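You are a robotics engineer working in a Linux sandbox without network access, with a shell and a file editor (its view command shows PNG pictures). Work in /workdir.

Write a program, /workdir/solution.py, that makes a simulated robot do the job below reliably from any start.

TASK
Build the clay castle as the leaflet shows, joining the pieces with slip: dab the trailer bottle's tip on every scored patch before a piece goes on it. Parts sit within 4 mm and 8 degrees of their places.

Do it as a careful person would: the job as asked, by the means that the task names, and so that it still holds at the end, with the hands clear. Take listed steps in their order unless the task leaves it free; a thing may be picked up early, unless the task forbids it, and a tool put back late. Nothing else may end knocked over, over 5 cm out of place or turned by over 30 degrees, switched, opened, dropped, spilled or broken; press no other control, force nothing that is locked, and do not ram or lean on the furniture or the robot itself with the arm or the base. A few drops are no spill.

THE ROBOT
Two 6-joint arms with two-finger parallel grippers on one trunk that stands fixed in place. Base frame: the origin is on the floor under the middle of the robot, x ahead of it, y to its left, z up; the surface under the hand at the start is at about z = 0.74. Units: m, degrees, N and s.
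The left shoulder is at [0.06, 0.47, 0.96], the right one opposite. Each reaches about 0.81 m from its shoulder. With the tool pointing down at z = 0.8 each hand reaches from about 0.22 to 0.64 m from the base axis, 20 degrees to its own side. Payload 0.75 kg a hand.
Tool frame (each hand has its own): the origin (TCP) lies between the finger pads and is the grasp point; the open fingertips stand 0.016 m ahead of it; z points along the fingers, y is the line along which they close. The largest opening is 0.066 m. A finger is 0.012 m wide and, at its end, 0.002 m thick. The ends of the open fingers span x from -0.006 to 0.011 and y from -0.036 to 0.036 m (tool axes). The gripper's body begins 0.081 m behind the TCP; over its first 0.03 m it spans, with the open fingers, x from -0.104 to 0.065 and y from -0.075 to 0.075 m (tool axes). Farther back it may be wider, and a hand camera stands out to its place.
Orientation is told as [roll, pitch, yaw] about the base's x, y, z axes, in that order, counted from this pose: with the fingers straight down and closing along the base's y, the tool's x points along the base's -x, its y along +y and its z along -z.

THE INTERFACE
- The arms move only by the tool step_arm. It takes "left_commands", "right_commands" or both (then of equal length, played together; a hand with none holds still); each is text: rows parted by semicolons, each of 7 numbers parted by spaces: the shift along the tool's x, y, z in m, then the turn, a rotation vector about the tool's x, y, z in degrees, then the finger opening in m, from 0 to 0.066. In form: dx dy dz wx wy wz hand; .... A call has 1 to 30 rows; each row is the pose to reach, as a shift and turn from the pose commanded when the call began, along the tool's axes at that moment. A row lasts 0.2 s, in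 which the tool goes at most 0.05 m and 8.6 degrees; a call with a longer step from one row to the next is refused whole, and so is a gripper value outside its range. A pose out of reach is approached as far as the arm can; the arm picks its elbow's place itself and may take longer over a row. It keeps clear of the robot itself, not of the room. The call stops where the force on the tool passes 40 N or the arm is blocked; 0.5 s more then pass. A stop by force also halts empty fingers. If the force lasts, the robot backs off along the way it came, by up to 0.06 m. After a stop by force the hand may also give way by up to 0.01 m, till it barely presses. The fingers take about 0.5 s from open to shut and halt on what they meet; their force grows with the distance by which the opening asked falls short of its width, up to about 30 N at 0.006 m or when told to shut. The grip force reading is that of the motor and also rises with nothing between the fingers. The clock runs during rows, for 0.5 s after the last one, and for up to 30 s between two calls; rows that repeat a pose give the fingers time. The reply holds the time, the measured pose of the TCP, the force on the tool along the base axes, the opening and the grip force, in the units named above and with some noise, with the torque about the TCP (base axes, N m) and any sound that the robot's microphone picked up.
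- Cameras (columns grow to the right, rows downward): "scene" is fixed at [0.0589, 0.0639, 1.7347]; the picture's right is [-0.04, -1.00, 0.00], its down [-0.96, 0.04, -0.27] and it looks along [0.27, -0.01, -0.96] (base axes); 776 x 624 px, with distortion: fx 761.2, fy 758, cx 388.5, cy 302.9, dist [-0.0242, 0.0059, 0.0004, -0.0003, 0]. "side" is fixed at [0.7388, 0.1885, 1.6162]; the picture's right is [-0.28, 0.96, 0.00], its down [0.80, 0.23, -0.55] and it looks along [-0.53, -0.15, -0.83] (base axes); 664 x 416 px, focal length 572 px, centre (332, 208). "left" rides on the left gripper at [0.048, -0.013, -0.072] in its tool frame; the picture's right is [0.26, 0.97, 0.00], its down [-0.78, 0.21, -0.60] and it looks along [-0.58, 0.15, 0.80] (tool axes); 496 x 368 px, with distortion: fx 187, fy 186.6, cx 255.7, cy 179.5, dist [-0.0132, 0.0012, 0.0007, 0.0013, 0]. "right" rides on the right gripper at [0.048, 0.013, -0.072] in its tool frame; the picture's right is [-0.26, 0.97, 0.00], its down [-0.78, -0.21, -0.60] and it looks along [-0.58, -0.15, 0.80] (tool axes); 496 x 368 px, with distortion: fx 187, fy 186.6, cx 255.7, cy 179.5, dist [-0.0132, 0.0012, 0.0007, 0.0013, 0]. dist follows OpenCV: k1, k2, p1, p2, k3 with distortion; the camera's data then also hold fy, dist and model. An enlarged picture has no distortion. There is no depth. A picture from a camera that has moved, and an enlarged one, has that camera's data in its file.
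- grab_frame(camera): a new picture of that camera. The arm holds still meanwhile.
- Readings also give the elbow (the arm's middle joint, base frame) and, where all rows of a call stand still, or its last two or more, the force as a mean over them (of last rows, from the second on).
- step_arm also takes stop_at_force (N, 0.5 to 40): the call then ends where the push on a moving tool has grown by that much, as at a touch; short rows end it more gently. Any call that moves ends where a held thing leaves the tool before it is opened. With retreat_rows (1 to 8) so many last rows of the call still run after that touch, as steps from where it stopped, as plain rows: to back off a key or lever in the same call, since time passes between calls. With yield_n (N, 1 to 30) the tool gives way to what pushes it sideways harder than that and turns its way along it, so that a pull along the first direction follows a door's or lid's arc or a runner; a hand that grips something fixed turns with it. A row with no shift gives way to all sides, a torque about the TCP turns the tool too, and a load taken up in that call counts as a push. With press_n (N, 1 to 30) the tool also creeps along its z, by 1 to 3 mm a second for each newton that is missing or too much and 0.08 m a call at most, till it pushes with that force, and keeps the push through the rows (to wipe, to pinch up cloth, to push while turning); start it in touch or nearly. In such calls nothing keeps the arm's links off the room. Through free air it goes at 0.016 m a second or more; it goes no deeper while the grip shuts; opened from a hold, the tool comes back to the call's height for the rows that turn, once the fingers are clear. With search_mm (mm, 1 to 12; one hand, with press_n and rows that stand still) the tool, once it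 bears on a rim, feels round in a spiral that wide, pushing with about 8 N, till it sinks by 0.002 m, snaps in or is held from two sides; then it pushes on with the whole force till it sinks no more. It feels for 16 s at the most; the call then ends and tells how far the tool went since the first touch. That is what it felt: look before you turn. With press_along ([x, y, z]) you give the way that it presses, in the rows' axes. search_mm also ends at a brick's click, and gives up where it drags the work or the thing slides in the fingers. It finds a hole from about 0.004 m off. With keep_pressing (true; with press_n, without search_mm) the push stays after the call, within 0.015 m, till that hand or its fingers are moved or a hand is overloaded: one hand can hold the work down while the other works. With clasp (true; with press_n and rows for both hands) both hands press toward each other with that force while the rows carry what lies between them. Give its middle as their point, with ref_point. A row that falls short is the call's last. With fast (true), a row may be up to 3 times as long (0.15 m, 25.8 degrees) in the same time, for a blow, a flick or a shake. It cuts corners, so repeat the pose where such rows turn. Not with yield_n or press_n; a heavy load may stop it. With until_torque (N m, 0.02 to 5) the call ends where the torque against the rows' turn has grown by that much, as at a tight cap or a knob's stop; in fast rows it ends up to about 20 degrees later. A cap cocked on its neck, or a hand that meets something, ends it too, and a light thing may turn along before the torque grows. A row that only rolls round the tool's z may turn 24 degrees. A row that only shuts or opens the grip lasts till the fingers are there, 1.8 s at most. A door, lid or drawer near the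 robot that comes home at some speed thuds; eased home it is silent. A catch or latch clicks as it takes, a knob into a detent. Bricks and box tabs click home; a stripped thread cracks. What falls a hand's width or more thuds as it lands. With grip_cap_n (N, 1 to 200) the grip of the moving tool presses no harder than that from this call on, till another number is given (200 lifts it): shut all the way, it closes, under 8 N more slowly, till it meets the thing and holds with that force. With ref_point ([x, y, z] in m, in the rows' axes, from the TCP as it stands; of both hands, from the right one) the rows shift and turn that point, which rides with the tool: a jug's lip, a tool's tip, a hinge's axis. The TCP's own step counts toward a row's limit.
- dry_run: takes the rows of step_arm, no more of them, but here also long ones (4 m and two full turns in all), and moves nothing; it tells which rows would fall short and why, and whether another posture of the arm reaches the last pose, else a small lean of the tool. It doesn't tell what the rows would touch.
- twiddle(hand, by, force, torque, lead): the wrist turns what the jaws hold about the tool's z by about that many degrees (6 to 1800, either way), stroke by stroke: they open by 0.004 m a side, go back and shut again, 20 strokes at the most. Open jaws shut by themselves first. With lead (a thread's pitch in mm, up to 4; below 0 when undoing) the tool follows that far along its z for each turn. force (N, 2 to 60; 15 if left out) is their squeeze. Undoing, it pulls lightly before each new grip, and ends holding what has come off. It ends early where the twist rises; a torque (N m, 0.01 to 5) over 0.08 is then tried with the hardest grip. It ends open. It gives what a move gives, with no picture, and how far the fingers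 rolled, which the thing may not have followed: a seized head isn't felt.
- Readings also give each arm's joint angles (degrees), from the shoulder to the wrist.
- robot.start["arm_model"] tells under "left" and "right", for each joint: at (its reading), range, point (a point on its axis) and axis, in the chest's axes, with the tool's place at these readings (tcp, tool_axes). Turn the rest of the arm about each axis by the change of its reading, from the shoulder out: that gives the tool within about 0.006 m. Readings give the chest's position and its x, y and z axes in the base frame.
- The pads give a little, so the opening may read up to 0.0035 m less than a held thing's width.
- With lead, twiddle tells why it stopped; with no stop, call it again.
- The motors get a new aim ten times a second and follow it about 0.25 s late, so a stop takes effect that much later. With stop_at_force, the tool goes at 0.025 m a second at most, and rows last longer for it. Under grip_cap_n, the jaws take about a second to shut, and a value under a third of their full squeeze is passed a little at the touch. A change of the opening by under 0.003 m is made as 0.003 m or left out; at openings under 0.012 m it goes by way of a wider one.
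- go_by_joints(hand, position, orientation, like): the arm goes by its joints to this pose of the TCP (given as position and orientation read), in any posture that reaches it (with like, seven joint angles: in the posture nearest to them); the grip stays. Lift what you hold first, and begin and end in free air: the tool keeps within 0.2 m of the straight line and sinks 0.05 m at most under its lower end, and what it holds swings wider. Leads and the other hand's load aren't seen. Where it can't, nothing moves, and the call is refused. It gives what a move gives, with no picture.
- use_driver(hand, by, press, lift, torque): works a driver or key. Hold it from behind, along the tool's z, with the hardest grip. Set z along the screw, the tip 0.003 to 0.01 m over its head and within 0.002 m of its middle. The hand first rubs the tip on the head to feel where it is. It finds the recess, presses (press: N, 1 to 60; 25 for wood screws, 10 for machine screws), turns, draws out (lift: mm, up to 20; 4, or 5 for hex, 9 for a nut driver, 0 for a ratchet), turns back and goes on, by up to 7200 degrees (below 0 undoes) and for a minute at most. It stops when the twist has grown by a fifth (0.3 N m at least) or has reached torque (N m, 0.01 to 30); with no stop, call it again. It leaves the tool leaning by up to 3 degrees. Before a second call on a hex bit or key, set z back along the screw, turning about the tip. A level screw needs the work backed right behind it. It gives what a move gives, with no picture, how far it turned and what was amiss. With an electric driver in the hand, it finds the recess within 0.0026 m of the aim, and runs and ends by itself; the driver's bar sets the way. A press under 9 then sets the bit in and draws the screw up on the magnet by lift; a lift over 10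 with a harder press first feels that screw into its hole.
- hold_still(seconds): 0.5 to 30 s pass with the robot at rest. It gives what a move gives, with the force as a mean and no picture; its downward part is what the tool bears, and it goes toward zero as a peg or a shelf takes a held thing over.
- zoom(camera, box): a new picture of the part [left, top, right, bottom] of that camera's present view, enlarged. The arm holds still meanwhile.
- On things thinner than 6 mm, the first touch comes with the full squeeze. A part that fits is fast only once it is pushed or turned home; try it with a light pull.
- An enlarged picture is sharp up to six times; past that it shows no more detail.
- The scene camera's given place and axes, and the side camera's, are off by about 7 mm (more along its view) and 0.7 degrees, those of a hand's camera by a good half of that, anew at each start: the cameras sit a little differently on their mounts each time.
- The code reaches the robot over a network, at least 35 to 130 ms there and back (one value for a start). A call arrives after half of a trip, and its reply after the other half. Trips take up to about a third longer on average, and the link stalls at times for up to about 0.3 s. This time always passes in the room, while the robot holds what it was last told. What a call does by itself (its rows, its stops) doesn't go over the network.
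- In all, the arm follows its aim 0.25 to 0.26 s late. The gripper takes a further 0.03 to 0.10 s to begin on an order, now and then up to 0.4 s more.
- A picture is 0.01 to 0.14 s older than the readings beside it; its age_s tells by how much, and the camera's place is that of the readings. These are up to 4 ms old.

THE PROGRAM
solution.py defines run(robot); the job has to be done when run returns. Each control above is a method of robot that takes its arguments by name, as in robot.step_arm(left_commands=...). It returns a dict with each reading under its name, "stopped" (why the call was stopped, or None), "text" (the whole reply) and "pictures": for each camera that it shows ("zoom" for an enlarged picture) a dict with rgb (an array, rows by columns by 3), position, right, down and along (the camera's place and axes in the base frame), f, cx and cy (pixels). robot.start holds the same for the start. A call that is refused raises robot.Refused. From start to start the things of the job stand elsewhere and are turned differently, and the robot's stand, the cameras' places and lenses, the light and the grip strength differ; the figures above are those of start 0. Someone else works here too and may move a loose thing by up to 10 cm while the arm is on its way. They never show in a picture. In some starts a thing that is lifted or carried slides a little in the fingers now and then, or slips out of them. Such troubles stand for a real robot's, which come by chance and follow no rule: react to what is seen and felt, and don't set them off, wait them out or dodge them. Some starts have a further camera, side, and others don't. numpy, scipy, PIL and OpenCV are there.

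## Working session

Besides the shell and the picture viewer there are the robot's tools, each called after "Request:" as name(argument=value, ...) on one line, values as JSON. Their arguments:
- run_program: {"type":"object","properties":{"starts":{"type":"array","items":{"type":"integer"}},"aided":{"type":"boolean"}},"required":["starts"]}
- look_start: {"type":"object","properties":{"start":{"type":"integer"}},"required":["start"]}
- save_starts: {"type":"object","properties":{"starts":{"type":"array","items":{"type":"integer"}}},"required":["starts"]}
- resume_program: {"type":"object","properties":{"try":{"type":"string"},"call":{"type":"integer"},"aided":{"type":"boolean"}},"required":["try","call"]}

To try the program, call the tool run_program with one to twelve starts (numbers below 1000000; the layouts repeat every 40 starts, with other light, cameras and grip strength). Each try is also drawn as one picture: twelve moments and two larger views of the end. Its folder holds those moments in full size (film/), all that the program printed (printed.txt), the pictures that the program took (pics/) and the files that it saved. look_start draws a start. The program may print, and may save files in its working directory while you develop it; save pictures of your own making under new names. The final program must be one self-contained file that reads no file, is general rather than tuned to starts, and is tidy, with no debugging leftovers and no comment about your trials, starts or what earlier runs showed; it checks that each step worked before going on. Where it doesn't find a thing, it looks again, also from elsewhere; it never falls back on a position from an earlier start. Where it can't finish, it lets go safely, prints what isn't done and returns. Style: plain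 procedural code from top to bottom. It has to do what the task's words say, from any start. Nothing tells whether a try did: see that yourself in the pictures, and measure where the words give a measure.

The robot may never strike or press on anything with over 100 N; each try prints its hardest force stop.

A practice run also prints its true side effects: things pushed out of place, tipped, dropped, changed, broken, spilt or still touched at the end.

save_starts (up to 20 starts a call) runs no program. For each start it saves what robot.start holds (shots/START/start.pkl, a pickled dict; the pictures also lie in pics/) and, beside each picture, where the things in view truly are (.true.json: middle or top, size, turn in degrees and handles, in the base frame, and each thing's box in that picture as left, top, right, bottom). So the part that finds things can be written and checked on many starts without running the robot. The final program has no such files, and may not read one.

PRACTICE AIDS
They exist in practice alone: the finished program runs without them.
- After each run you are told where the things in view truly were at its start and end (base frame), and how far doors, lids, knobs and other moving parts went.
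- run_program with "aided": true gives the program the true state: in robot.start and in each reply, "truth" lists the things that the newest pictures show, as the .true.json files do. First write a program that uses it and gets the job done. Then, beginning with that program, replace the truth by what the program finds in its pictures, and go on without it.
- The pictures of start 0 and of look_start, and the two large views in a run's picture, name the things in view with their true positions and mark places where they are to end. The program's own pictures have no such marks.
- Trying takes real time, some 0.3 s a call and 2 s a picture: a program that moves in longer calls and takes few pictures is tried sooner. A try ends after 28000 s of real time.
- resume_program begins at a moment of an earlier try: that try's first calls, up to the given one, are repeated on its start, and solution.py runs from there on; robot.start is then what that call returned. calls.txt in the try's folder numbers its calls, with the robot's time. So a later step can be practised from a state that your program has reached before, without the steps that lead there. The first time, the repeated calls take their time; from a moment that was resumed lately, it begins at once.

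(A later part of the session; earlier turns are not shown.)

```bash
cd /workdir; cat dev/p4*.py dev/p5*.py dev/p6*.py
```

```text
# ---------------------------------------------------------------- the arms

TOOL_DOWN = np.diag([-1.0, 1.0, -1.0])
UPPER_ARM = np.array([0.0596, 0, 0.3])
FOREARM, WRIST_TO_TOOL, WIDEST = 0.3, 0.1997, 0.066
LOWEST = np.array([-120, -70, 36, -150, 18, -166]) * DEG
HIGHEST = np.array([120, 66, 160, 150, 116, 166]) * DEG
PLAY = np.array([0.25, 0.72, 0.36, 0.1, 0.1, 0.22]) * DEG
SAG = np.array([0.0, 1.15, 0.0, 0.0, 0.5, 0.0]) * DEG
ERROR_SPREAD = np.r_[np.array([1.2, 1.2, 1.2, 2.2, 2.2, 2.2]) * DEG, [1.5 * MM] * 3, [0.35 * DEG] * 3,
                     12 * MM, 12 * MM, 2 * MM, 0.15 * DEG, 0.15 * DEG, 0.8 * DEG, [0.9 * MM] * 3, [0.2 * DEG] * 3]


def shoulder_of(arm):
    return np.array([0.06, -0.47 * arm.side, 0.96])


def links(arm, q):
    """The elbow, the wrist and the tool's pose at these joint readings."""
    upper = rot_z(arm.side * q[0]) @ rot_y(q[1])
    lower = upper @ rot_y(q[2])
    R = lower @ rot_z(arm.side * q[3]) @ rot_y(q[4]) @ rot_z(arm.side * q[5])
    elbow = shoulder_of(arm) + upper @ UPPER_ARM
    wrist = elbow + FOREARM * lower[:, 2]
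    return elbow, wrist, pose(R, wrist + WRIST_TO_TOOL * R[:, 2])


def joints_of(arm, T):
    """The joint readings for read tool poses (any leading axes); NaN where a pose is out of reach."""
    x, y, z = np.moveaxis(T[..., :3, 3] - WRIST_TO_TOOL * T[..., :3, 2] - shoulder_of(arm), -1, 0)
    waist, out, upper = np.arctan2(y, x), np.hypot(x, y), np.linalg.norm(UPPER_ARM)
    cosine = (out * out + z * z - upper ** 2 - FOREARM ** 2) / (2 * upper * FOREARM)
    bend = np.arccos(np.where(np.abs(cosine) <= 1, cosine, np.nan))
    crank = np.arctan2(UPPER_ARM[0], UPPER_ARM[2])
    lean = np.arctan2(out, z) - np.arctan2(FOREARM * np.sin(bend), upper + FOREARM * np.cos(bend)) - crank
    pitch = (lean + bend + crank)[..., None]
    radial = np.cos(waist)[..., None] * T[..., 0, :3] + np.sin(waist)[..., None] * T[..., 1, :3]
    across = np.cos(waist)[..., None] * T[..., 1, :3] - np.sin(waist)[..., None] * T[..., 0, :3]
    under = np.cos(pitch) * radial - np.sin(pitch) * T[..., 2, :3]
    along = np.sin(pitch) * radial + np.cos(pitch) * T[..., 2, :3]
    return np.stack([arm.side * waist, lean, bend + crank, arm.side * np.arctan2(across[..., 2], under[..., 2]),
                     np.arccos(np.clip(along[..., 2], -1, 1)),
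                     arm.side * np.arctan2(along[..., 1], -along[..., 0])], -1)


def small_move(twist):
    return pose(rot_about(twist[3:]), twist[:3])


def base_error(error):
    return twisted(np.eye(4), error[12:18], np.array([0.4, 0, BOARD_Z]))


def tool_at(arm, q=None, error=None):
    """Where the fingers truly are at these readings. The error holds offsets of the joints, of the tool,
    of the base against the scene picture, and a rest that is true only near the last look."""
    q = arm.q if q is None else q
    error = arm.error if error is None else error
    return base_error(error) @ links(arm, q + error[:6])[2] @ small_move(error[6:12] + error[18:])


def joints_for(arm, T):
    """The readings at which the fingers truly have these poses."""
    error = arm.error
    return joints_of(arm, inverse(base_error(error)) @ T @ inverse(small_move(error[6:12] + error[18:]))) - error[:6]


def joint_room(q):
    """How far the nearest joint is from the end of its useful range (below 0: out of reach)."""
    return np.nan_to_num(np.minimum(q - LOWEST, HIGHEST - q).min(-1), nan=-1.0)


def read_pose(reply, arm):
    R = Rotation.from_euler("xyz", reply[arm.name + "_orientation"], degrees=True).as_matrix()
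    return pose(R @ TOOL_DOWN, reply[arm.name + "_position"])


def take_readings(reply):
    WORLD.time = reply["t"]
    for arm in WORLD.arms:
        arm.q = joints_of(arm, read_pose(reply, arm))
        if np.isnan(arm.q).any():
            arm.q = np.delete(np.array(reply[arm.name + "_joint angles"], float), 2) * DEG
        arm.opening = reply[arm.name + "_opening"]


def new_arm(name, start):
    arm = Record(name=name, side=1.0 if name == "right" else -1.0, asked=WIDEST, held=None, grip=None, width=0.0,
                 error=np.zeros(24), doubt=np.diag(ERROR_SPREAD ** 2), last_look=None, looks=0, fingers_found=False,
                 clay=None, adrift=False,
                 way=np.zeros(6), lag=np.zeros(6), last_settled=np.zeros(6), parked=False)
    tool = read_pose(start, arm)
    arm.command = pose(TOOL_DOWN if np.trace(TOOL_DOWN @ tool[:3, :3]) > 2.99 else tool[:3, :3],
                       tool[:3, 3] + 0.005 * UP)
    arm.lens = view_of(start["pictures"][name])
    arm.mount = inverse(tool) @ arm.lens.T
    return arm


def send(arm, poses, **options):
    """Command these read poses, in rows short enough for the arm."""
    rows = []
    for T in poses:
        last = rows[-1] if rows else arm.command
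        twist = twist_between(last, T)
        count = int(max(np.linalg.norm(twist[:3]) / 0.048, np.linalg.norm(twist[3:]) / (8.3 * DEG))) + 1
        rows += [twisted(last, twist * k / count, last[:3, 3]) for k in range(1, count + 1)]
    for first in range(0, len(rows), 30):
        steps = [inverse(arm.command) @ T for T in rows[first:first + 30]]
        text = ";".join(" ".join(f"{n:.6f}" for n in (*S[:3, 3], *rot_vector(S[:3, :3]) / DEG, arm.asked))
                        for S in steps)
        reply = WORLD.robot.step_arm(**{arm.name + "_commands": text}, **options)
        take_readings(reply)
        arm.command = arm.command @ steps[-1]
        arm.command[:3, :3] = Rotation.from_matrix(arm.command[:3, :3]).as_matrix()
        dropped = arm.held is not None and ("left the tool" in reply["text"] or arm.opening < 3 * MM)
        if dropped:
            arm.held.lost, arm.held = True, None
        if dropped or reply["stopped"] or "out of reach" in reply["text"]:
            if reply["stopped"]:
                arm.command = read_pose(reply, arm)
            else:
                arm.command = links(arm, arm.q - expected_lag(arm, arm.q, arm.way))[2]
            arm.way, arm.adrift = np.zeros(6), True
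            raise Trouble(f"the {arm.name} hand lost its hold" if dropped else
                          f"the {arm.name} arm stopped: {reply['stopped'] or 'out of reach'}")


def expected_lag(arm, q, way):
    """How far weight and friction leave the joints from their aims after they have moved that way."""
    load = np.linalg.norm((links(arm, q)[1] - shoulder_of(arm))[:2]) / 0.47
    return arm.lag + SAG * [1, 1.6 * load - 0.6, 1, 1, 1, 1] - way * PLAY * [1, load, 1, 1, 1, 1]


def drive(arm, legs):
    """Go through joint readings, each in at least so many rows, aiming past them by the expected lag."""
    if not min(joint_room(goal) for goal, _ in legs) > -5 * DEG:
        raise Trouble(f"the {arm.name} arm cannot reach there")
    last, poses = arm.q, []
    for goal, rows in legs:
        twist = twist_between(links(arm, last)[2], links(arm, goal)[2])
        rows = max(rows, int(max(np.linalg.norm(twist[:3]) / 0.04, np.linalg.norm(twist[3:]) / (7.5 * DEG),
                                 np.abs(goal - last).max() / (7.5 * DEG))) + 1)
        arm.way = np.where(np.abs(goal - last) > 0.05 * DEG, np.sign(goal - last), arm.way)
        poses += [links(arm, q - expected_lag(arm, q, arm.way))[2] for q in np.linspace(last, goal, rows + 1)[1:]]
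        last = goal
    arm.parked = False
    send(arm, poses)


def raised(arm, q, shift):
    """Readings for the tool shifted upward and leaning slightly, so that on the way back to q the three big
    joints all turn forward: only then does their friction repeat."""
    tool = links(arm, q)[2]
    J = np.array([twist_between(tool, links(arm, q + 1e-5 * e)[2]) / 1e-5 for e in np.eye(6)]).T
    leads = -np.array([0.4, 0.95]) * DEG * np.linalg.norm(shift) / (12 * MM)
    return q + np.linalg.lstsq(np.vstack([J[:3], np.eye(6)[[0, 2]], 0.01 * J[3:]]), np.r_[shift, leads, 0, 0, 0],
                               rcond=None)[0]


def settle(arm, goal, before=(), way=UP, touch=False):
    """Come down slowly on these readings. Gives the height by which the tool stayed above them."""
    legs = list(before)
    run = (goal - (legs[-1][0] if legs else arm.q))[:3] / DEG
    if (run < [0.15, 0.35, 0.4]).any() or run.max() > 4:
        legs.append((raised(arm, goal, 12 * MM * way), int(np.clip(np.abs(run).max() / 1.2, 3, 7))))
    drive(arm, legs + [(goal, 5)])
    short = tool_at(arm)[2, 3] - tool_at(arm, goal)[2, 3]
    if not touch and arm.adrift:
        arm.command, arm.adrift = links(arm, arm.q - expected_lag(arm, arm.q, arm.way))[2], False
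    elif not touch and short < 8 * MM:
        arm.lag = arm.lag + (arm.q - goal) * (0.55 if np.abs(goal - arm.last_settled).max() < 6 * DEG else 0.9)
        arm.last_settled = goal
    return short


def set_fingers(arm, opening):
    arm.asked = float(np.clip(opening, 0, WIDEST))
    send(arm, [arm.command])


# ---------------------------------------------------------------- which piece it is, and which way up

LONG_WALLS = ("window wall", "gate wall")


def give_variants(thing):
    """List what a thing with this outline could be. What stands is taken as the right way up till seen otherwise."""
    turns = [np.eye(3)]
    if "wall" in thing.kind or thing.kind in ("tower", "turret"):
        turns.append(rot_x(np.pi))
    if thing.kind == "turret":
        turns += [turn(angle * DEG) for turn in (rot_x, rot_y) for angle in (90, -90)]
    middle = thing.shape.middle
    kinds = LONG_WALLS[-sum(t.kind in LONG_WALLS for t in WORLD.pieces):] if thing.kind in LONG_WALLS else [thing.kind]
    thing.variants = [Record(kind=kind, turn=pose(R, middle - R @ middle)) for kind in kinds for R in turns]
    for variant in thing.variants:
        variant.odds = (tilt_of(thing.T @ variant.turn) < 10 * DEG) * (1.0 if thing.kind == "turret" else 2.5)
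    choose_variant(thing)


def choose_variant(thing):
    thing.variants.sort(key=lambda v: -v.odds)
    best = thing.variants[0]
    thing.kind, thing.shape, thing.T = best.kind, SHAPES[best.kind], thing.T @ best.turn
    back = inverse(best.turn)
    for variant in thing.variants:
        variant.turn = back @ variant.turn
    thing.known = len(thing.variants) == 1 or best.odds - thing.variants[1].odds > 2


def scoring(view, thing, patch, blockers):
    """How strongly scored a patch looks, point by point (NaN where it is not seen well), and these points."""
    x, y, z, half_x, half_y = patch
    points = apply(thing.T, np.stack(np.meshgrid(x + np.arange(-half_x, half_x, 0.5 * MM),
                                                 y + np.arange(-half_y, half_y, 0.5 * MM), [z]), -1)[:, :, 0])
    pixels = project(view, points).astype(np.float32)
    light = np.log(cv2.remap(view.rgb, pixels, None, cv2.INTER_LINEAR).mean(2).astype(np.float32) + 10)
    strength = np.abs(cv2.GaussianBlur(light, (0, 0), 0.6) - cv2.GaussianBlur(light, (0, 0), 3.5))
    sight = view.T[:3, 3] - points.mean((0, 1))
    distance = np.linalg.norm(sight)
    unseen = hidden(view.T[:3, 3], points.reshape(-1, 3), without(blockers, thing), 1.0 * MM).reshape(strength.shape)
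    unseen |= ((pixels < 2) | (pixels > view.size - 3)).any(2)
    unseen |= sight @ thing.T[:3, 2] < 0.22 * distance or distance / view.f > 0.9 * MM
    return np.where(unseen, np.nan, strength), points


def weigh(view, thing, blockers):
    """Add what this picture says for each variant: scoring where it belongs, and the outlines of the openings."""
    blockers, outlines = without(blockers, thing), []
    sight = view.T[:3, 3] - middle_of(thing)
    distance = np.linalg.norm(sight)
    for variant in thing.variants:
        trial = body(variant.kind, thing.T @ variant.turn)
        trial.known = True
        for patch in trial.shape.scored:
            strength, _ = scoring(view, trial, patch * [1, 1, 1, 0.8, 0.8], blockers)
            if np.isnan(strength).mean() < 0.4:
                variant.odds += np.clip(4.5 * np.log(np.nanmedian(strength) / 0.05 + 1e-6), -3, 3)
        if trial.shape.openings and abs(sight @ trial.T[:3, 1]) > 0.25 * distance:
            points, pixels, normals = edge_points(view, trial, 2.0, (), blockers)
            local = np.abs(apply(inverse(trial.T), points) - trial.shape.middle)
            inner = (local < trial.shape.corners.max(0) - trial.shape.middle - np.array([3, -1, 3]) * MM).all(1)
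            offset, clear = nearest_edges(view, pixels[inner], normals[inner], 2.5) if inner.any() else (0, np.zeros(0))
            on_edge = (np.abs(offset) < 1.5) * np.minimum(clear / 0.6, 1)
            outlines.append((on_edge - 0.45).sum() * 2.0 * distance / view.f / (6 * MM))
    for variant, evidence in zip(thing.variants, outlines):
        variant.odds += max(evidence - max(outlines), -4)
    choose_variant(thing)


def tell_long_walls_apart():
    """One is the gate wall and one the window wall: settle it once their looks differ enough."""
    walls = [t for t in WORLD.pieces if t.kind in LONG_WALLS and not t.lost]
    if len(walls) == 2:
        leads = [np.subtract(*(max([v.odds for v in wall.variants if v.kind == kind], default=-99)
                               for kind in LONG_WALLS)) for wall in walls]
        if abs(leads[0] - leads[1]) > 3.5:
            for wall, kind in zip(walls, LONG_WALLS[::1 if leads[0] > leads[1] else -1]):
                wall.variants = [v for v in wall.variants if v.kind == kind]
                choose_variant(wall)


# ---------------------------------------------------------------- free ways

def present():
    """The things whose place is known and which no hand holds."""
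    return [t for t in WORLD.things if not t.lost and all(t is not arm.held for arm in WORLD.arms)]


def hand_solids(tool, opening):
    fingers = [body(f"finger {side}", tool @ pose(None, (0, side * opening / 2, 0))) for side in (1, -1)]
    return fingers + [body("palm", tool)]


def with_load(arm, tool):
    """The hand's solids at this pose, with what it holds."""
    if arm.held is None:
        return hand_solids(tool, arm.asked)
    return hand_solids(tool, arm.width) + [body(arm.held.kind, tool @ arm.grip)]


def gap(movers, things, far=0.03):
    """About the least distance between two groups of solids (below 0 if they overlap), or far if it is more."""
    middles = np.array([middle_of(t) for t in things]).reshape(-1, 3)
    radii = np.array([t.shape.radius for t in things])
    for mover in movers:
        for i in np.flatnonzero(np.linalg.norm(middles - middle_of(mover), axis=1) - radii < mover.shape.radius + far):
            T = inverse(things[i].T) @ mover.T
            own, other = mover.shape, things[i].shape
            apart = np.linalg.norm(apply(T, own.middles)[:, None] - other.middles, axis=2)
            for j, k in np.argwhere(apart - own.radii[:, None] - other.radii < far):
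                a, b = own.parts[j], other.parts[k]
                if (apply(T, a.corners) @ b.planes[:, :3].T + b.planes[:, 3]).min(0).max() < far:
                    depths = [apply(move, one.dots) @ two.planes[:, :3].T + two.planes[:, 3]
                              for one, two, move in ((a, b, T), (b, a, inverse(T)))]
                    far = min(far, max(min(d.max(1).min() for d in depths), *(d.min(0).max() for d in depths)))
    return far


def discomfort(arm, tools):
    """For true poses of the tool: a cost that grows with its tilt and near the joints' ends; infinite out of reach."""
    room = joint_room(joints_for(arm, tools))
    tilt = np.arccos(np.clip(-tools[..., 2, 2], -1, 1))
    cost = (tilt / (45 * DEG)) ** 2 + 2 * np.clip(1 - room / (18 * DEG), 0, 1) ** 2
    return np.where((room > 0) & (tilt < 63 * DEG), cost, np.inf)


def lifted(arm, q, height):
    """Readings for the tool so much higher, drawn in toward the shoulder where the arm would be too short."""
    _, wrist, tool = links(arm, q)
    out = wrist + height * UP - shoulder_of(arm)
    allowed = np.sqrt(max(np.linalg.norm(wrist - shoulder_of(arm)), 0.585) ** 2 - out[2] ** 2)
    inward = out * [1, 1, 0] * max(1 - allowed / np.linalg.norm(out[:2]), 0)
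    higher = joints_of(arm, shifted(tool, height * UP - inward))
    if not np.abs(higher - q).max() < 70 * DEG:
        higher = q - np.eye(6)[1] * height / 0.5
    return np.clip(higher, np.minimum(LOWEST, q), np.maximum(HIGHEST, q))


def steps_between(arm, a, b):
    twist = twist_between(links(arm, a)[2], links(arm, b)[2])
    return np.linspace(a, b, int(np.linalg.norm(twist[:3]) / 0.02 + np.abs(b - a).max() / (14 * DEG)) + 2)[1:]


def way_to(arm, goal):
    """Legs that lead to the goal readings, as high over the things as is needed."""
    things = present() + WORLD.fixtures
    ends = [tool_at(arm, q) for q in (arm.q, goal)]
    end_gaps = [gap(with_load(arm, T), things) for T in ends]
    far = np.linalg.norm(twist_between(*ends) * [1, 1, 0, 0.1, 0.1, 0.1]) > 0.05
    lowest = BOARD_Z + (0.10 if arm.held is None else 0.055) * far
    best = (-1.0, None)
    for extra in (0, 0.025, 0.05, 0.08, 0.12, 0.17):
        level = max(lowest, min(T[2, 3] for T in ends)) + extra
        vias = [lifted(arm, q, level - T[2, 3]) for q, T in zip((arm.q, goal), ends) if level > T[2, 3] + 4 * MM]
        spare = 1.0
        for q in np.vstack([steps_between(arm, a, b) for a, b in zip([arm.q] + vias, vias + [goal])]):
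            tool = tool_at(arm, q)
            needed = min([22 * MM] + [g - 3 * MM + 0.4 * np.linalg.norm(twist_between(T, tool) * [1, 1, 0, .1, .1, .1])
                                      for g, T in zip(end_gaps, ends)])
            spare = min(spare, gap(with_load(arm, tool), things, needed + 1 * MM) - needed)
            if spare < best[0]:
                break
        best = max(best, (spare, vias), key=lambda b: b[0])
        if spare >= 0:
            break
    if best[0] < -14 * MM:
        raise Trouble(f"the {arm.name} hand has no free way")
    return [(q, 1) for q in best[1]]


def approach(arm, tool):
    """Travel to a pose in free air and come to rest on it from above."""
    goal = joints_for(arm, tool)
    if not joint_room(goal) > -4 * DEG:
        raise Trouble(f"the {arm.name} arm cannot reach there")
    settle(arm, goal, way_to(arm, raised(arm, goal, 12 * MM * UP)))


def back_off(arm, shift):
    """Move the tool straight by this shift."""
    goal = joints_for(arm, shifted(tool_at(arm), shift))
    if not (joint_room(goal) > -4 * DEG and np.abs(goal - arm.q).max() < 45 * DEG):
        goal = lifted(arm, arm.q, np.linalg.norm(shift))
    drive(arm, [(arm.q + 0.3 * (goal - arm.q), 2), (goal, 2)])


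def park(arm):
    if not arm.parked:
        goal = joints_of(arm, pose(TOOL_DOWN, (0.3, -0.6 * arm.side, 1.0)))
        drive(arm, way_to(arm, goal) + [(goal, 1)])
        arm.parked = True
```

```bash
cd /workdir; cat dev/p7*.py dev/p8*.py
```

```text
# ---------------------------------------------------------------- looking with a hand camera

def corners_of(*things):
    return np.vstack([apply(t.T, t.shape.corners) for t in things])


def hand_view(arm, points, least=0.5):
    """An enlarged picture of the hand's camera that holds these points, and at least that share of its field."""
    lens, tool = arm.lens, tool_at(arm)
    lens.T = tool @ arm.mount
    pixels = project(lens, points)
    low, high = np.clip([pixels.min(0) - 18, pixels.max(0) + 18], 0, lens.size)
    size = (lens.size * np.clip(((high - low) / lens.size).max(), least, 0.9)).astype(int)
    corner = np.clip((low + high - size) / 2, 0, lens.size - size).astype(int)
    reply = WORLD.robot.zoom(camera=arm.name, box=[int(n) for n in (*corner, *(corner + size))])
    view = view_of(reply["pictures"]["zoom"])
    view.T = lens.T
    view.riders = hand_solids(tool, arm.opening + MM * (arm.held is not None))[:2]
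    return view


def find_fingers(arm):
    """Measure how the camera sits against the open fingers."""
    set_fingers(arm, WIDEST)
    tool = tool_at(arm)
    view = hand_view(arm, apply(tool, np.array([[0, -0.04, 0], [0, 0.04, 0]])), 0.4)
    fingers, view.riders = view.riders, []
    for finger in fingers:
        finger.shape = solid(finger.shape.parts[:1])
    match = fit(view, fingers, [freedom(None, spread(3, 0.35), view.T[:3, 3].copy())], step=3)
    if match > 0.55:
        arm.mount = inverse(tool) @ view.T
    return match > 0.55


def colours_of(view, thing, others):
    """The picture's colours at points of a thing that the others do not hide."""
    points = apply(thing.T, inner_points(thing.shape, 80))
    pixels = project(view, points[~hidden(view.T[:3, 3], points, without(others, thing), 2 * MM)]).astype(int)
    pixels = pixels[((pixels >= 0) & (pixels < view.size)).all(1)]
    return channels(view)[pixels[:, 1], pixels[:, 0]]


def best_fit(view, things, focus, freedoms_for, tries, clay=None, **options):
    """Fit, try by try, till all agrees well. A try is a width of the freedoms and, if any, another pose for the
    first focus to start from. With clay, that focus must have this colour. Gives the best quality and freedoms."""
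    movers = [view] + view.riders + things
    start, best = [t.T for t in movers], (-1.0,)
    for width, rival in tries:
        for thing, T in zip(movers, start):
            thing.T = T
        if rival is not None:
            focus[0].T = rival
        freedoms = freedoms_for(width)
        overall = fit(view, things, freedoms, **options)
        quality = min([overall + 0.15] + [t.match * min(t.seen / 25, 1) for t in focus]) - 0.02 * width
        if clay is not None:
            tints = clay_tint(colours_of(view, focus[0], view.riders), clay)
            quality *= min(tints.sum() / (0.7 * len(tints) + 1), 1)
        if quality > best[0]:
            best = (quality, freedoms, [t.T for t in movers], [(t.seen, t.match) for t in things])
        if quality > (0.68 if rival is None else 0.85):
            break
    for thing, T in zip(movers, best[2]):
        thing.T = T
    for thing, (seen, match) in zip(things, best[3]):
        thing.seen, thing.match = seen, match
    return best[:2]


def fit_held(arm, view):
    """Measure how the held thing sits in the fingers; it may have slid or swung about the pads."""
    held, tool = arm.held, tool_at(arm)
    held.T = tool @ arm.first_grip
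    pads = apply(tool, PADS)

    def freedoms_for(width):
        return [freedom([held], spread([1.5 * width, 0.5, 1.5 * width], [1.2, 2.5 * width, 1.2], tool[:3, :3]), pads)]

    quality, _ = best_fit(view, [held], [held], freedoms_for, [(width, None) for width in (1, 2.5, 5, 5)], step=3)
    if quality < 0.35:
        raise Trouble(f"the {held.kind} is not seen in the fingers")
    arm.grip = inverse(tool) @ held.T
    distance, angle = miss_of(arm.grip, arm.first_grip)
    if distance > 4 * MM or angle > 4 * DEG:
        arm.first_grip = arm.grip
    view.riders.append(held)


def loose_spread(thing, width):
    """How far a thing may be from where it was last seen."""
    if thing.flat:
        turn = min(2.5, 0.07 / thing.shape.radius) * (thing.shape.turns > 0)
        return seat_spread(thing, 1.8 * width, turn * width)
    return spread(3.0 * width, [6 * width, 6 * width, 6 * width * (thing.shape.turns > 0)], thing.T[:3, :3])


def camera_doubt(arm):
    """Let the local part of the arm's error fade with the way gone; gives how the errors move the tool."""
    kept = np.exp(-np.linalg.norm(arm.q - arm.last_look) / (25 * DEG)) if arm.last_look is not None else 1.0
    scale = np.r_[np.ones(18), np.full(6, kept)]
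    arm.error, arm.last_look = arm.error * scale, arm.q
    arm.doubt = arm.doubt * np.outer(scale, scale) + np.diag(ERROR_SPREAD ** 2 * (1.001 - scale ** 2))
    tool = tool_at(arm)
    return np.array([twist_between(tool, tool_at(arm, error=arm.error + 1e-5 * e)) / 1e-5 for e in np.eye(24)]).T


def look(arm, focus, points, least=0.5, rivals=()):
    """Take a picture of these points and fit all that it shows. This corrects the arm's error, the grip, and
    the poses of the things in focus."""
    J = camera_doubt(arm)
    tool = tool_at(arm)
    view = hand_view(arm, points, least)
    if arm.held is not None:
        fit_held(arm, view)
    camera, S = view.T, J @ arm.doubt @ J.T
    things = view.things = [t for t in present() + [WORLD.board]
                            if among(t, focus) or len(edge_points(view, t, 8, plain=True)[0]) > 5]
    before = [t.T for t in things]
    if not focus and sum(len(edge_points(view, t, 4, things, view.riders)[0]) for t in things) < 100:
        return view

    def freedoms_for(width):
        return [freedom(None, np.linalg.cholesky(S), tool[:3, 3])] + [
            freedom([t], loose_spread(t, width if among(t, focus) else 0.8)) for t in things]

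    tries = [(1.5, T) for T in rivals] + [(width, None) for width in ((1, 1, 2.5, 2.5) if arm.looks > 1 else [1] * 8)]
    doubtful = focus and not focus[0].sure
    quality, freedoms = best_fit(view, things, focus, freedoms_for, tries, arm.clay if doubtful else None,
                                 screens=[PLATFORM, WORLD.leaflet])
    if quality < (0.5 if doubtful else 0.42):
        for thing, T in zip(things, before):
            thing.T = T
        arm.looks = min(arm.looks, 2)
        raise Trouble(f"the {focus[0].kind if focus else 'table'} is not where the {arm.name} hand expected it")
    if arm.clay is None and among(WORLD.floor, things) and WORLD.floor.seen * WORLD.floor.match > 40:
        arm.clay = np.median(colours_of(view, WORLD.floor, things + view.riders), 0)
    for thing, T in zip(things, before):
        fitted, kept = thing.T, among(thing, focus)
        if len(thing.variants) > 1 and thing.match > 0.6 and (kept or thing.flat and not thing.known):
            weigh(view, thing, things + view.riders)
        if not kept:
            thing.T = T @ inverse(fitted) @ thing.T
            thing.missed = thing.seen > 60 and thing.match < 0.2
    tell_long_walls_apart()
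    gain = arm.doubt @ J.T @ np.linalg.inv(S)
    for _ in range(3):
        arm.error = arm.error + gain @ twist_between(tool_at(arm), view.T @ inverse(camera) @ tool)
    arm.doubt = arm.doubt - gain @ (S - freedoms[0].covariance) @ gain.T
    arm.looks += 1
    return view


def go_view(arm, point, distance, wanted):
    """Bring the camera that far from a point, as nearly in the wanted direction from it as is comfortable."""
    leans = [np.eye(3)] + [rot_about(np.array([np.cos(a), np.sin(a), 0]) * tilt * DEG)
                           for tilt in (15, 30, 45) for a in np.arange(8) * np.pi / 4]
    turns = np.array([lean @ rot_z(yaw * DEG) @ TOOL_DOWN for lean in leans for yaw in range(0, 360, 20)])
    sight = arm.mount[:3, :3] @ rot_x(12 * DEG) @ UP
    tools = np.tile(np.eye(4), (len(turns), 1, 1))
    tools[:, :3, :3], tools[:, :3, 3] = turns, point - turns @ (arm.mount[:3, 3] + distance * sight)
    cost = discomfort(arm, tools) + 5 * (1 + turns @ sight @ wanted / np.linalg.norm(wanted))
    cost += 0.3 * np.nan_to_num(np.abs(joints_for(arm, tools) - arm.q).max(1))
    things = present() + WORLD.fixtures
    for i in np.argsort(cost)[:np.isfinite(cost).sum()]:
        eye = apply(tools[i], arm.mount[:3, 3])
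        if gap(with_load(arm, tools[i]), things) > (22 if arm.looks else 29) * MM and not hidden(
                eye, np.array([point + 0.04 * (eye - point) / distance]), without(things, TABLE)).any():
            goal = joints_for(arm, tools[i])
            return drive(arm, way_to(arm, goal) + [(goal, 3), (goal, 1)])
    raise Trouble(f"the {arm.name} hand finds no place to look from")


def use_arm(arm):
    """Clear the other arm away; on first use, learn this one's errors from a few looks at the board."""
    park(without(WORLD.arms, arm)[0])
    for attempt in range(7):
        if arm.looks >= 3 and arm.fingers_found:
            return
        point = apply(WORLD.board.T, [arm.side * (0.1, 0.0, 0.17)[attempt % 3], 0, 0.03])
        wanted = np.array([(-0.5, 0.0, 1), (-0.1, -0.8 * arm.side, 1), (-0.3, 0.4 * arm.side, 1)][attempt % 3])
        arm.asked = WIDEST
        go_view(arm, point, 0.25 if arm.looks else 0.3, wanted)
        arm.fingers_found = arm.fingers_found or find_fingers(arm)
        try:
            look(arm, [], point[None], 0.8)
        except Trouble:
            continue
    raise Trouble(f"the {arm.name} hand does not recognise the table")


# ---------------------------------------------------------------- finding the things

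IN_STAND = pose(None, (0, 0, 12 * MM))


def board_grid(xs, ys, zs):
    return apply(WORLD.board.T, np.array(list(itertools.product(xs, ys, zs))))


def plan_of(picture, tiles):
    centre = WORLD.board.T[:2, 3]
    plan = plan_view(picture.T[:3, 3], centre - [0.2, 0.42], centre + [0.32, 0.56], FINE)
    paint(plan, picture)
    whole = plan.rgb.copy()
    for tile in tiles:
        paint(plan, tile, whole)
    return plan


def scene_plan():
    """A plan of the table from enlarged scene pictures, set right by the board's outline."""
    for arm in WORLD.arms:
        park(arm)
    picture = view_of(WORLD.robot.grab_frame(camera="scene")["pictures"]["scene"])
    first = WORLD.leaflet is None
    if first:
        WORLD.board = find_board(picture)
    board = WORLD.board
    area = board_grid(np.arange(-0.5, 0.381, 0.02), np.arange(-0.14, 0.201, 0.02), [0.02])
    plan = plan_of(picture, [view_of(WORLD.robot.zoom(camera="scene", box=box)["pictures"]["zoom"])
                             for box in tile_boxes(picture, area)])
    for share in (1, 0.5):
        match = fit(plan, [board], [freedom(None, share * spread([2, 2, 10], [0.6, 0.6, 0.5]), middle_of(board))],
                    [PLATFORM], step=5)
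    if match < 0.3:
        raise Trouble("the board is not seen")
    if first:
        leaflet = WORLD.leaflet = body("leaflet", board.T @ pose(None, (0.025, 0.1535, 0)))
        fit(cropped(plan, middle_of(leaflet), 0.35, 1.5 * MM), [leaflet],
            [freedom([leaflet], spread([6, 15, 0], [0, 0, 1.5]), leaflet.T[:3, 3].copy())])
        WORLD.fixtures += [board, leaflet]
    return plan


def hand_plan(arm, along):
    """A plan of one part of the board from a hand's camera."""
    use_arm(arm)
    point = apply(WORLD.board.T, [along, 0.02, 0.01])
    go_view(arm, point, 0.28, UP)
    return plan_of(look(arm, [], point[None], 0.8), [])


def outline_kind(thing):
    return "window wall" if thing.kind in LONG_WALLS else thing.kind


def take_over(thing, found, survey):
    """A lost thing is this one that was found."""
    T = found.T
    if thing is WORLD.floor and len(WORLD.castle) > 1:
        T = max(T, T @ pose(rot_z(np.pi)), key=lambda A: A[:3, 0] @ thing.T[:3, 0])
        for piece in WORLD.castle[1:]:
            piece.T = T @ inverse(thing.T) @ piece.T
    thing.T, thing.lost, thing.rivals = T, False, found.rivals
    thing.flat = found.flat and ground_at(WORLD.board, middle_of(thing), 0.012) == BOARD_Z and (
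        tilt_of(T) < 5 * DEG or thing.kind == "turret")
    thing.sure = thing.flat
    if among(thing, WORLD.pieces):
        give_variants(thing)
        if thing.flat:
            weigh(survey.fine, thing, survey.things)


def locate(plan, check):
    """Search a plan for the lost things; with check, first see whether the others are still in their places."""
    survey, stand, bottle = prepare_survey(plan, WORLD.board, WORLD.leaflet), WORLD.stand, WORLD.bottle
    for thing in WORLD.castle[1:]:
        accept(survey, thing)
    for thing in without(present(), *WORLD.castle[1:]):
        trial = body(thing.kind, thing.T)
        survey.things, accepted = without(present(), thing), survey.things
        judge(survey, trial, loose_spread(thing, 1.0))
        survey.things = accepted
        thing.lost = check and trial.score < 0.95 and (trial.seen > 30 or thing is not bottle)
        if not thing.lost:
            accept(survey, thing)
    bottle.lost = bottle.lost or (stand.lost and among(bottle, present()))
    lost = [t for t in without(WORLD.things, bottle) if t.lost]
    kinds = ["bottle in stand" if t is stand and bottle.lost else outline_kind(t) for t in lost]
    for found in detect(survey, kinds) if lost else ():
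        take_over(next(t for t, kind in zip(lost, kinds) if t.lost and kind == found.kind), found, survey)
    if stand.lost:
        grid = project(survey.coarse, board_grid(np.arange(-0.36, 0.4, 0.05), np.arange(-0.1, 0.16, 0.05), [0.04]))
        for found in detect(survey, ["stand"], [(pixel, 1.0) for pixel in grid]):
            take_over(stand, found, survey)
    if bottle.lost and not stand.lost:
        home = body("bottle", stand.T @ IN_STAND)
        survey.things = [t for t in survey.things if "stand" not in t.kind] + [stand]
        judge(survey, home, spread([1, 1, 2], [2, 2, 0]))
        elsewhere = detect(survey, ["bottle"]) if home.match < 0.5 else []
        if elsewhere:
            take_over(bottle, elsewhere[0], survey)
        elif home.match > 0.3:
            bottle.T, bottle.lost, bottle.flat, bottle.sure = stand.T @ IN_STAND, False, False, True
    tell_long_walls_apart()


def find_things():
    """Look over the table with the scene camera, and with the hands for what that does not show."""
    for thing in WORLD.doubted:
        thing.lost = True
    WORLD.doubted = []
    locate(scene_plan(), True)
    left, right = WORLD.arms
    for arm, along in ((left, -0.2), (left, -0.38), (right, 0.0), (right, 0.24)):
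        if any(t.lost for t in WORLD.things) and arm.held is None and not WORLD.floor.lost:
            locate(hand_plan(arm, along), False)


def bottle_is_home():
    return np.linalg.norm((inverse(WORLD.stand.T @ IN_STAND) @ WORLD.bottle.T)[:3, 3]) < 15 * MM


def aligned(T, piece):
    """Of the poses that have the same outline as T, the one turned least from the piece's."""
    turns = [v.turn for v in piece.variants] or [np.eye(4)]
    return max((T @ turn @ like for turn in turns for like in likes_of(piece.shape)),
               key=lambda A: np.trace(A[:3, :3].T @ piece.T[:3, :3]))


def telling_side(piece, sides_seen):
    """The direction from which a look would tell most about a piece."""
    faces = [(piece.T @ v.turn)[:3, 2] for v in piece.variants if v.odds > piece.variants[0].odds - 2.01]
    if "wall" in piece.kind:
        faces = [piece.T[:3, 1], -piece.T[:3, 1]]
    home = min((shoulder_of(arm) - middle_of(piece) for arm in WORLD.arms), key=np.linalg.norm)
    sides = [np.array([0.7 * np.cos(a), 0.7 * np.sin(a), 0.71]) for a in np.arange(16) * np.pi / 8]
    return max(sides, key=lambda side: sum(np.clip(face @ side, 0, 0.6) for face in faces) * (not piece.known)
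               + 0.5 * home @ side - 2 * sum(max(side @ seen - 0.55, 0) for seen in sides_seen))


def inspect(piece):
    """Look at a piece from several sides till two looks agree on its pose and it is clear which way up it is."""
    arm = min(WORLD.arms, key=lambda a: np.linalg.norm(shoulder_of(a) - middle_of(piece)))
    sides_seen, looks = [], 0
    while not (piece.sure and (piece.known or not piece.variants)):
        if len(sides_seen) == 6:
            if not looks:
                raise Trouble(f"the {piece.kind} cannot be made out")
            piece.sure = piece.known = True
            return
        use_arm(arm)
        arm.asked = WIDEST
        sides_seen.append(telling_side(piece, sides_seen))
        go_view(arm, middle_of(piece), 0.14 + piece.shape.radius, sides_seen[-1])
        last = piece.T
        try:
            look(arm, [piece], corners_of(piece), 0.45,
                 [] if piece.flat else [piece.T] + [aligned(T, piece) for T in piece.rivals])
        except Trouble:
            if piece.flat:
                raise
            continue
        change = np.linalg.norm(apply(aligned(last, piece), piece.shape.middle) - middle_of(piece))
        turned = rot_vector(aligned(last, piece)[:3, :3].T @ piece.T[:3, :3]) * [1, 1, piece.shape.turns > 0]
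        piece.sure = piece.sure or (looks > 0 and change < 6 * MM and np.linalg.norm(turned) < 6 * DEG)
        looks, WORLD.doubted = looks + 1, []
```

```bash
cd /workdir; cat dev/p9*.py
```

```text
# ---------------------------------------------------------------- grasps, and routes by way of the board

# For each kind: the axis along which the fingers close, x and z of the spot that they pinch, how far their
# tips go past it (all in mm), and a cost.
PINCHES = {
    "window wall": [(1, 0, 44, 7, 0), (2, 0, 0, 7, 1)],
    "gate wall": [(1, 0, 46, 7, 0), (2, 22, 0, 7, 1)],
    "short wall": [(1, 0, 49.5, 7, 0), (0, 0, 42, 7, 0.2), (0, 0, 28, 7, 0.4)],
    "roof": [(1, 0, 4.5, 7, 0)],
    "turret": [(1, 0, 14, 7, 0), (2, 0, 0, 7, 0.2), (1, 0, 14, -2, 0.5), (2, 0, 0, -2, 0.7)],
    "spire": [(1, 0, 5, 7, 0)],
    "tower": [(1, 0, 52, 7, 0), (1, 0, 36, 7, 0.3)],
    "cone": [(1, 0, 5, 7, 0)],
    "bottle": [(1, 0, 112, 7, 0), (1, 0, 96, 7, 0.2), (1, 0, 82, 7, 0.5)],
}
PADS = np.array([2.65, 0, 11]) * MM
CARRY_COST = 3.0


def grasps_of(kind):
    """Tool poses in the thing's frame, with the fingertips inside its outline; their widths and costs."""
    shape, found = SHAPES[kind], []
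    low, high = shape.parts[0].corners.min(0), shape.parts[0].corners.max(0)
    for (axis, x, z, past, cost), sign, angle in itertools.product(PINCHES[kind], (1, -1), range(0, 360, 10)):
        closing = sign * np.eye(3)[axis]
        along = rot_about(closing * angle * DEG) @ np.eye(3)[(axis + 1) % 3]
        across = np.cross(closing, along)
        spot = np.where(closing, (low + high) / 2, np.array([x, 0, z]) * MM)
        room = np.where(along > 0, high - spot, spot - low) - 1.6 * MM - 5 * MM * np.abs(across)
        advance = min([past * MM] + [r / abs(a) for r, a in zip(room, along) if abs(a) > 0.1])
        T = pose(np.c_[across, closing, along], spot + (advance - 16 * MM) * along - PADS[0] * across)
        if (sign > 0 or axis == 2) and advance > -2.5 * MM and gap([body("palm", T)], [body(kind, np.eye(4))]) > 0:
            found.append((T, (high - low)[axis], cost + max(across[2], 0) + (7 * MM - advance) / (15 * MM)))
    return Record(**dict(zip(("T", "width", "cost"), map(np.array, zip(*found)))))


def way_out(tool):
    """The most upward direction that keeps the open fingers on both sides of a thing."""
    way = UP - tool[2, 1] * tool[:3, 1]
    return way / np.linalg.norm(way)


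def corridor(tool, opening, others, rise):
    return min(gap(hand_solids(shifted(tool, h * way_out(tool)), opening), others, 14 * MM)
               for h in np.linspace(0, rise, int(rise / 0.02) + 2))


def crowding(tool, width, others, rise):
    """A cost that grows as the open hand, on its way down, comes near other things or the ground."""
    opening = min(width + 12 * MM, WIDEST)
    near = corridor(tool, opening, others, rise)
    low = gap(hand_solids(tool, opening), [TABLE, WORLD.board], 1 * MM)
    return np.inf if near < 1.5 * MM or low < -2.5 * MM else 3 * (1 - near / (14 * MM)) ** 2 + (1 - low / MM) / 2


def roomy_opening(tool, width, others):
    """The opening that leaves most room on both sides of each finger."""
    def room(opening):
        low = gap(hand_solids(tool, opening), [TABLE, WORLD.board], 1 * MM)
        return min(corridor(tool, opening, others, 0.02), (opening - width) / 2) + 2 * low

    return max((min(width + extra * MM, WIDEST) for extra in (9, 13, 18, 24)), key=room)


def hand_costs(arm, tools, rise):
    """The discomfort of many tool poses and of those above them; infinite where the palm would meet the board."""
    cost = np.full(tools.shape[:-2], np.inf)
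    chosen = (tools[..., 2, 2] < -0.45) & (np.abs(tools[..., 2, 1]) < 0.65)
    some = tools[chosen]
    clear = (some[:, 2, :3] @ SHAPES["palm"].corners.T).min(1) + some[:, 2, 3] - BOARD_Z
    low = discomfort(arm, some) + 6 * some[:, 2, 1] ** 2
    low += np.where(clear < -3 * MM, np.inf, np.maximum(1 - clear / (15 * MM), 0))
    some[:, 2, 3] += np.broadcast_to(rise, cost.shape)[chosen] + 12 * MM
    cost[chosen] = np.maximum(low, discomfort(arm, some))
    return cost


def cheapest(cost, extra):
    """The index of the least cost and that cost; the part extra(index) is worked out only for the likely ones."""
    checked = np.zeros(len(cost), bool)
    while cost.min(initial=np.inf) < np.inf and not checked[cost.argmin()]:
        i = cost.argmin()
        cost[i], checked[i] = cost[i] + extra(i), True
    return (cost.argmin(), cost.min()) if len(cost) else (0, np.inf)


def free_places(piece, others, lying):
    """Poses in which a piece could rest on free parts of the board, with a cost for each."""
    board, shape, cell, corner = WORLD.board, piece.shape, 2 * MM, np.array([-0.4, -0.2])
    taken = np.zeros((200, 400), np.uint8)
    for thing in others:
        for part in thing.shape.parts:
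            outline = ((apply(inverse(board.T) @ thing.T, part.corners)[:, :2] - corner) / cell).astype(np.int32)
            cv2.fillConvexPoly(taken, cv2.convexHull(outline), 1)
            cv2.polylines(taken, [cv2.convexHull(outline)], True, 1, 1 + 12 * among(thing, [WORLD.floor, WORLD.stand]))
    room = cv2.distanceTransform(1 - taken, cv2.DIST_L2, 5) * cell
    spots = np.array(list(itertools.product(np.arange(-0.3, 0.301, 0.01), np.arange(-0.1, 0.101, 0.01))))
    zones = np.floor(spots[:, 0] / 0.0751) * 2 + (spots[:, 1] > 0)
    poses, costs = [], []
    for R in [np.eye(3)] + (lying_faces(piece.kind) if lying else []):
        upright = R[2, 2] > 0.9
        for yaw in np.arange(0, 360 / (shape.turns or 360), 15) if upright else np.arange(0, 360, 30):
            turn = rot_z(yaw * DEG) @ R
            dots = (shape.parts[0].dots - shape.middle) @ turn.T
            foot = spots[:, None] + dots[:, :2]
            column, row = ((foot - corner) / cell).astype(int).transpose(2, 0, 1)
            inland = (board.shape.corners.max(0)[:2] - np.abs(foot)).min((1, 2))
            spare = np.minimum(room[row, column].min(1), 4 * (inland - 4 * MM))
            for zone in np.unique(zones):
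                i = np.argmax(np.where(zones == zone, spare, -1))
                if spare[i] > 12 * MM:
                    middle = np.r_[spots[i], BOARD_Z - TABLE_Z - ((shape.corners - shape.middle) @ turn[2]).min()]
                    poses.append(board.T @ pose(turn, middle - turn @ shape.middle))
                    costs.append(2 * max(1 - spare[i] / 0.05, 0) + 0.7 * (not upright))
    return np.array(poses).reshape(-1, 4, 4), np.array(costs)


def cheapest_chain(least):
    """least[state, arm, grasp] is the cost of holding so in state 0 (start), 1 (goal) or on the board.
    Gives the total and the carries as (from, to, arm, grasp)."""
    to_go, from_place = [least[1]], []
    for _ in range(3 if len(least) > 2 else 0):
        from_place.append((least[2:] + to_go[-1]).min((1, 2)) + CARRY_COST)
        to_go.append((least[2:] + from_place[-1][:, None, None]).min(0))
    totals = [(least[0] + cost).min() for cost in to_go]
    state, carries = 0, []
    for remaining in range(int(np.argmin(totals)), -1, -1):
        arm, grasp = np.unravel_index(np.argmin(least[state] + to_go[remaining]), least.shape[1:])
        target = 2 + np.argmin(least[2:, arm, grasp] + from_place[remaining - 1]) if remaining else 1
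        carries.append((state, target, arm, grasp))
        state = target
    return min(totals), carries


def askew(tools, angle):
    """Tool poses turned about the upright line through their pads: the closing fingers then turn the thing."""
    turned = pose(rot_z(angle)) @ tools
    turned[..., :3, 3] = tools[..., :3, 3] + (tools[..., :3, :3] - turned[..., :3, :3]) @ PADS
    return turned


def chain_through(piece, goals, goal_costs, places, place_costs, rise, others):
    """The first carry of the cheapest chain from where the piece is, by way of these places, to one of the goals."""
    grasps, likes = grasps_of(piece.kind), likes_of(piece.shape)
    skews = np.array([0] if piece.flat and not piece.shape.turns else [0, -14, 14, -27, 27]) * DEG
    poses = np.concatenate([[piece.T] * len(skews), goals, places])
    tools = (poses[:, None] @ likes)[:, :, None] @ grasps.T
    tools[:len(skews)] = [askew(tools[0], skew) for skew in skews]
    states = np.r_[[0] * len(skews), [1] * len(goals), 2 + np.arange(len(places))]
    extras = np.r_[np.abs(skews) / (6 * DEG), goal_costs, np.asarray(place_costs) / 2]
    spans = np.r_[0.032 * np.abs(np.sin(skews)), np.zeros(len(poses) - len(skews))]
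    tools = tools.reshape(-1, len(grasps.T), 4, 4)
    states, extras, spans = (np.repeat(a, len(likes)) for a in (states.astype(int), extras, spans))
    rises, first = np.where(states == 1, rise, 0.04), np.searchsorted(states, np.arange(states[-1] + 2))
    cost = np.stack([hand_costs(arm, tools, rises[:, None]) + grasps.cost / 2 + extras[:, None]
                     for arm in WORLD.arms], 1)
    least, checked = np.minimum.reduceat(cost, first[:-1]), set()

    def best_in(state, arm, grasp):
        return first[state] + cost[first[state]:first[state + 1], arm, grasp].argmin()

    for _ in range(1500):
        total, carries = cheapest_chain(least)
        if total == np.inf:
            break
        holds = {(best_in(state, arm, grasp), grasp) for *ends, arm, grasp in carries for state in ends} - checked
        if not holds:
            _, end, arm, grasp = carries[0]
            start = best_in(0, arm, grasp)
            return Record(arm=WORLD.arms[arm], grasp=inverse(piece.T) @ tools[start, grasp], width=grasps.width[grasp],
                          span=grasps.width[grasp] + spans[start], cost=total, last=end == 1,
                          place=poses[best_in(end, arm, grasp) // len(likes)])
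        for i, grasp in holds:
            cost[i, :, grasp] += crowding(tools[i, grasp], grasps.width[grasp] + spans[i], others, rises[i])
            least[states[i], :, grasp] = cost[first[states[i]]:first[states[i] + 1], :, grasp].min(0)
        checked |= holds
    return None


def route(piece, goals, goal_costs, rise, near):
    """The first carry of the cheapest way to one of the goals, past the near things: straight there, or by new
    grasps on the board. None if there is no way."""
    others = near + [WORLD.leaflet, PLATFORM]
    carry = chain_through(piece, goals, goal_costs, np.zeros((0, 4, 4)), [], rise, others)
    if piece is not WORLD.bottle and (carry is None or carry.cost > CARRY_COST + 1.5):
        places, costs = free_places(piece, near, tilt_of(piece.T) > 40 * DEG)
        carry = chain_through(piece, goals, goal_costs, places, costs, rise, others) or carry
    return carry


def best_place(arm, poses, rise, extras=0.0):
    """The index of the pose that the held thing can best be set down in."""
    others = present() + [WORLD.leaflet, PLATFORM]
    tools = poses @ inverse(arm.grip)
    cost = hand_costs(arm, tools, rise) + extras + 0.15 * np.nan_to_num(np.abs(joints_for(arm, tools) - arm.q).max(1))
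    best, total = cheapest(cost, lambda i: crowding(tools[i], arm.width, others, rise))
    if total == np.inf:
        raise Trouble(f"the {arm.held.kind} cannot be set down there as it is held")
    return best
```

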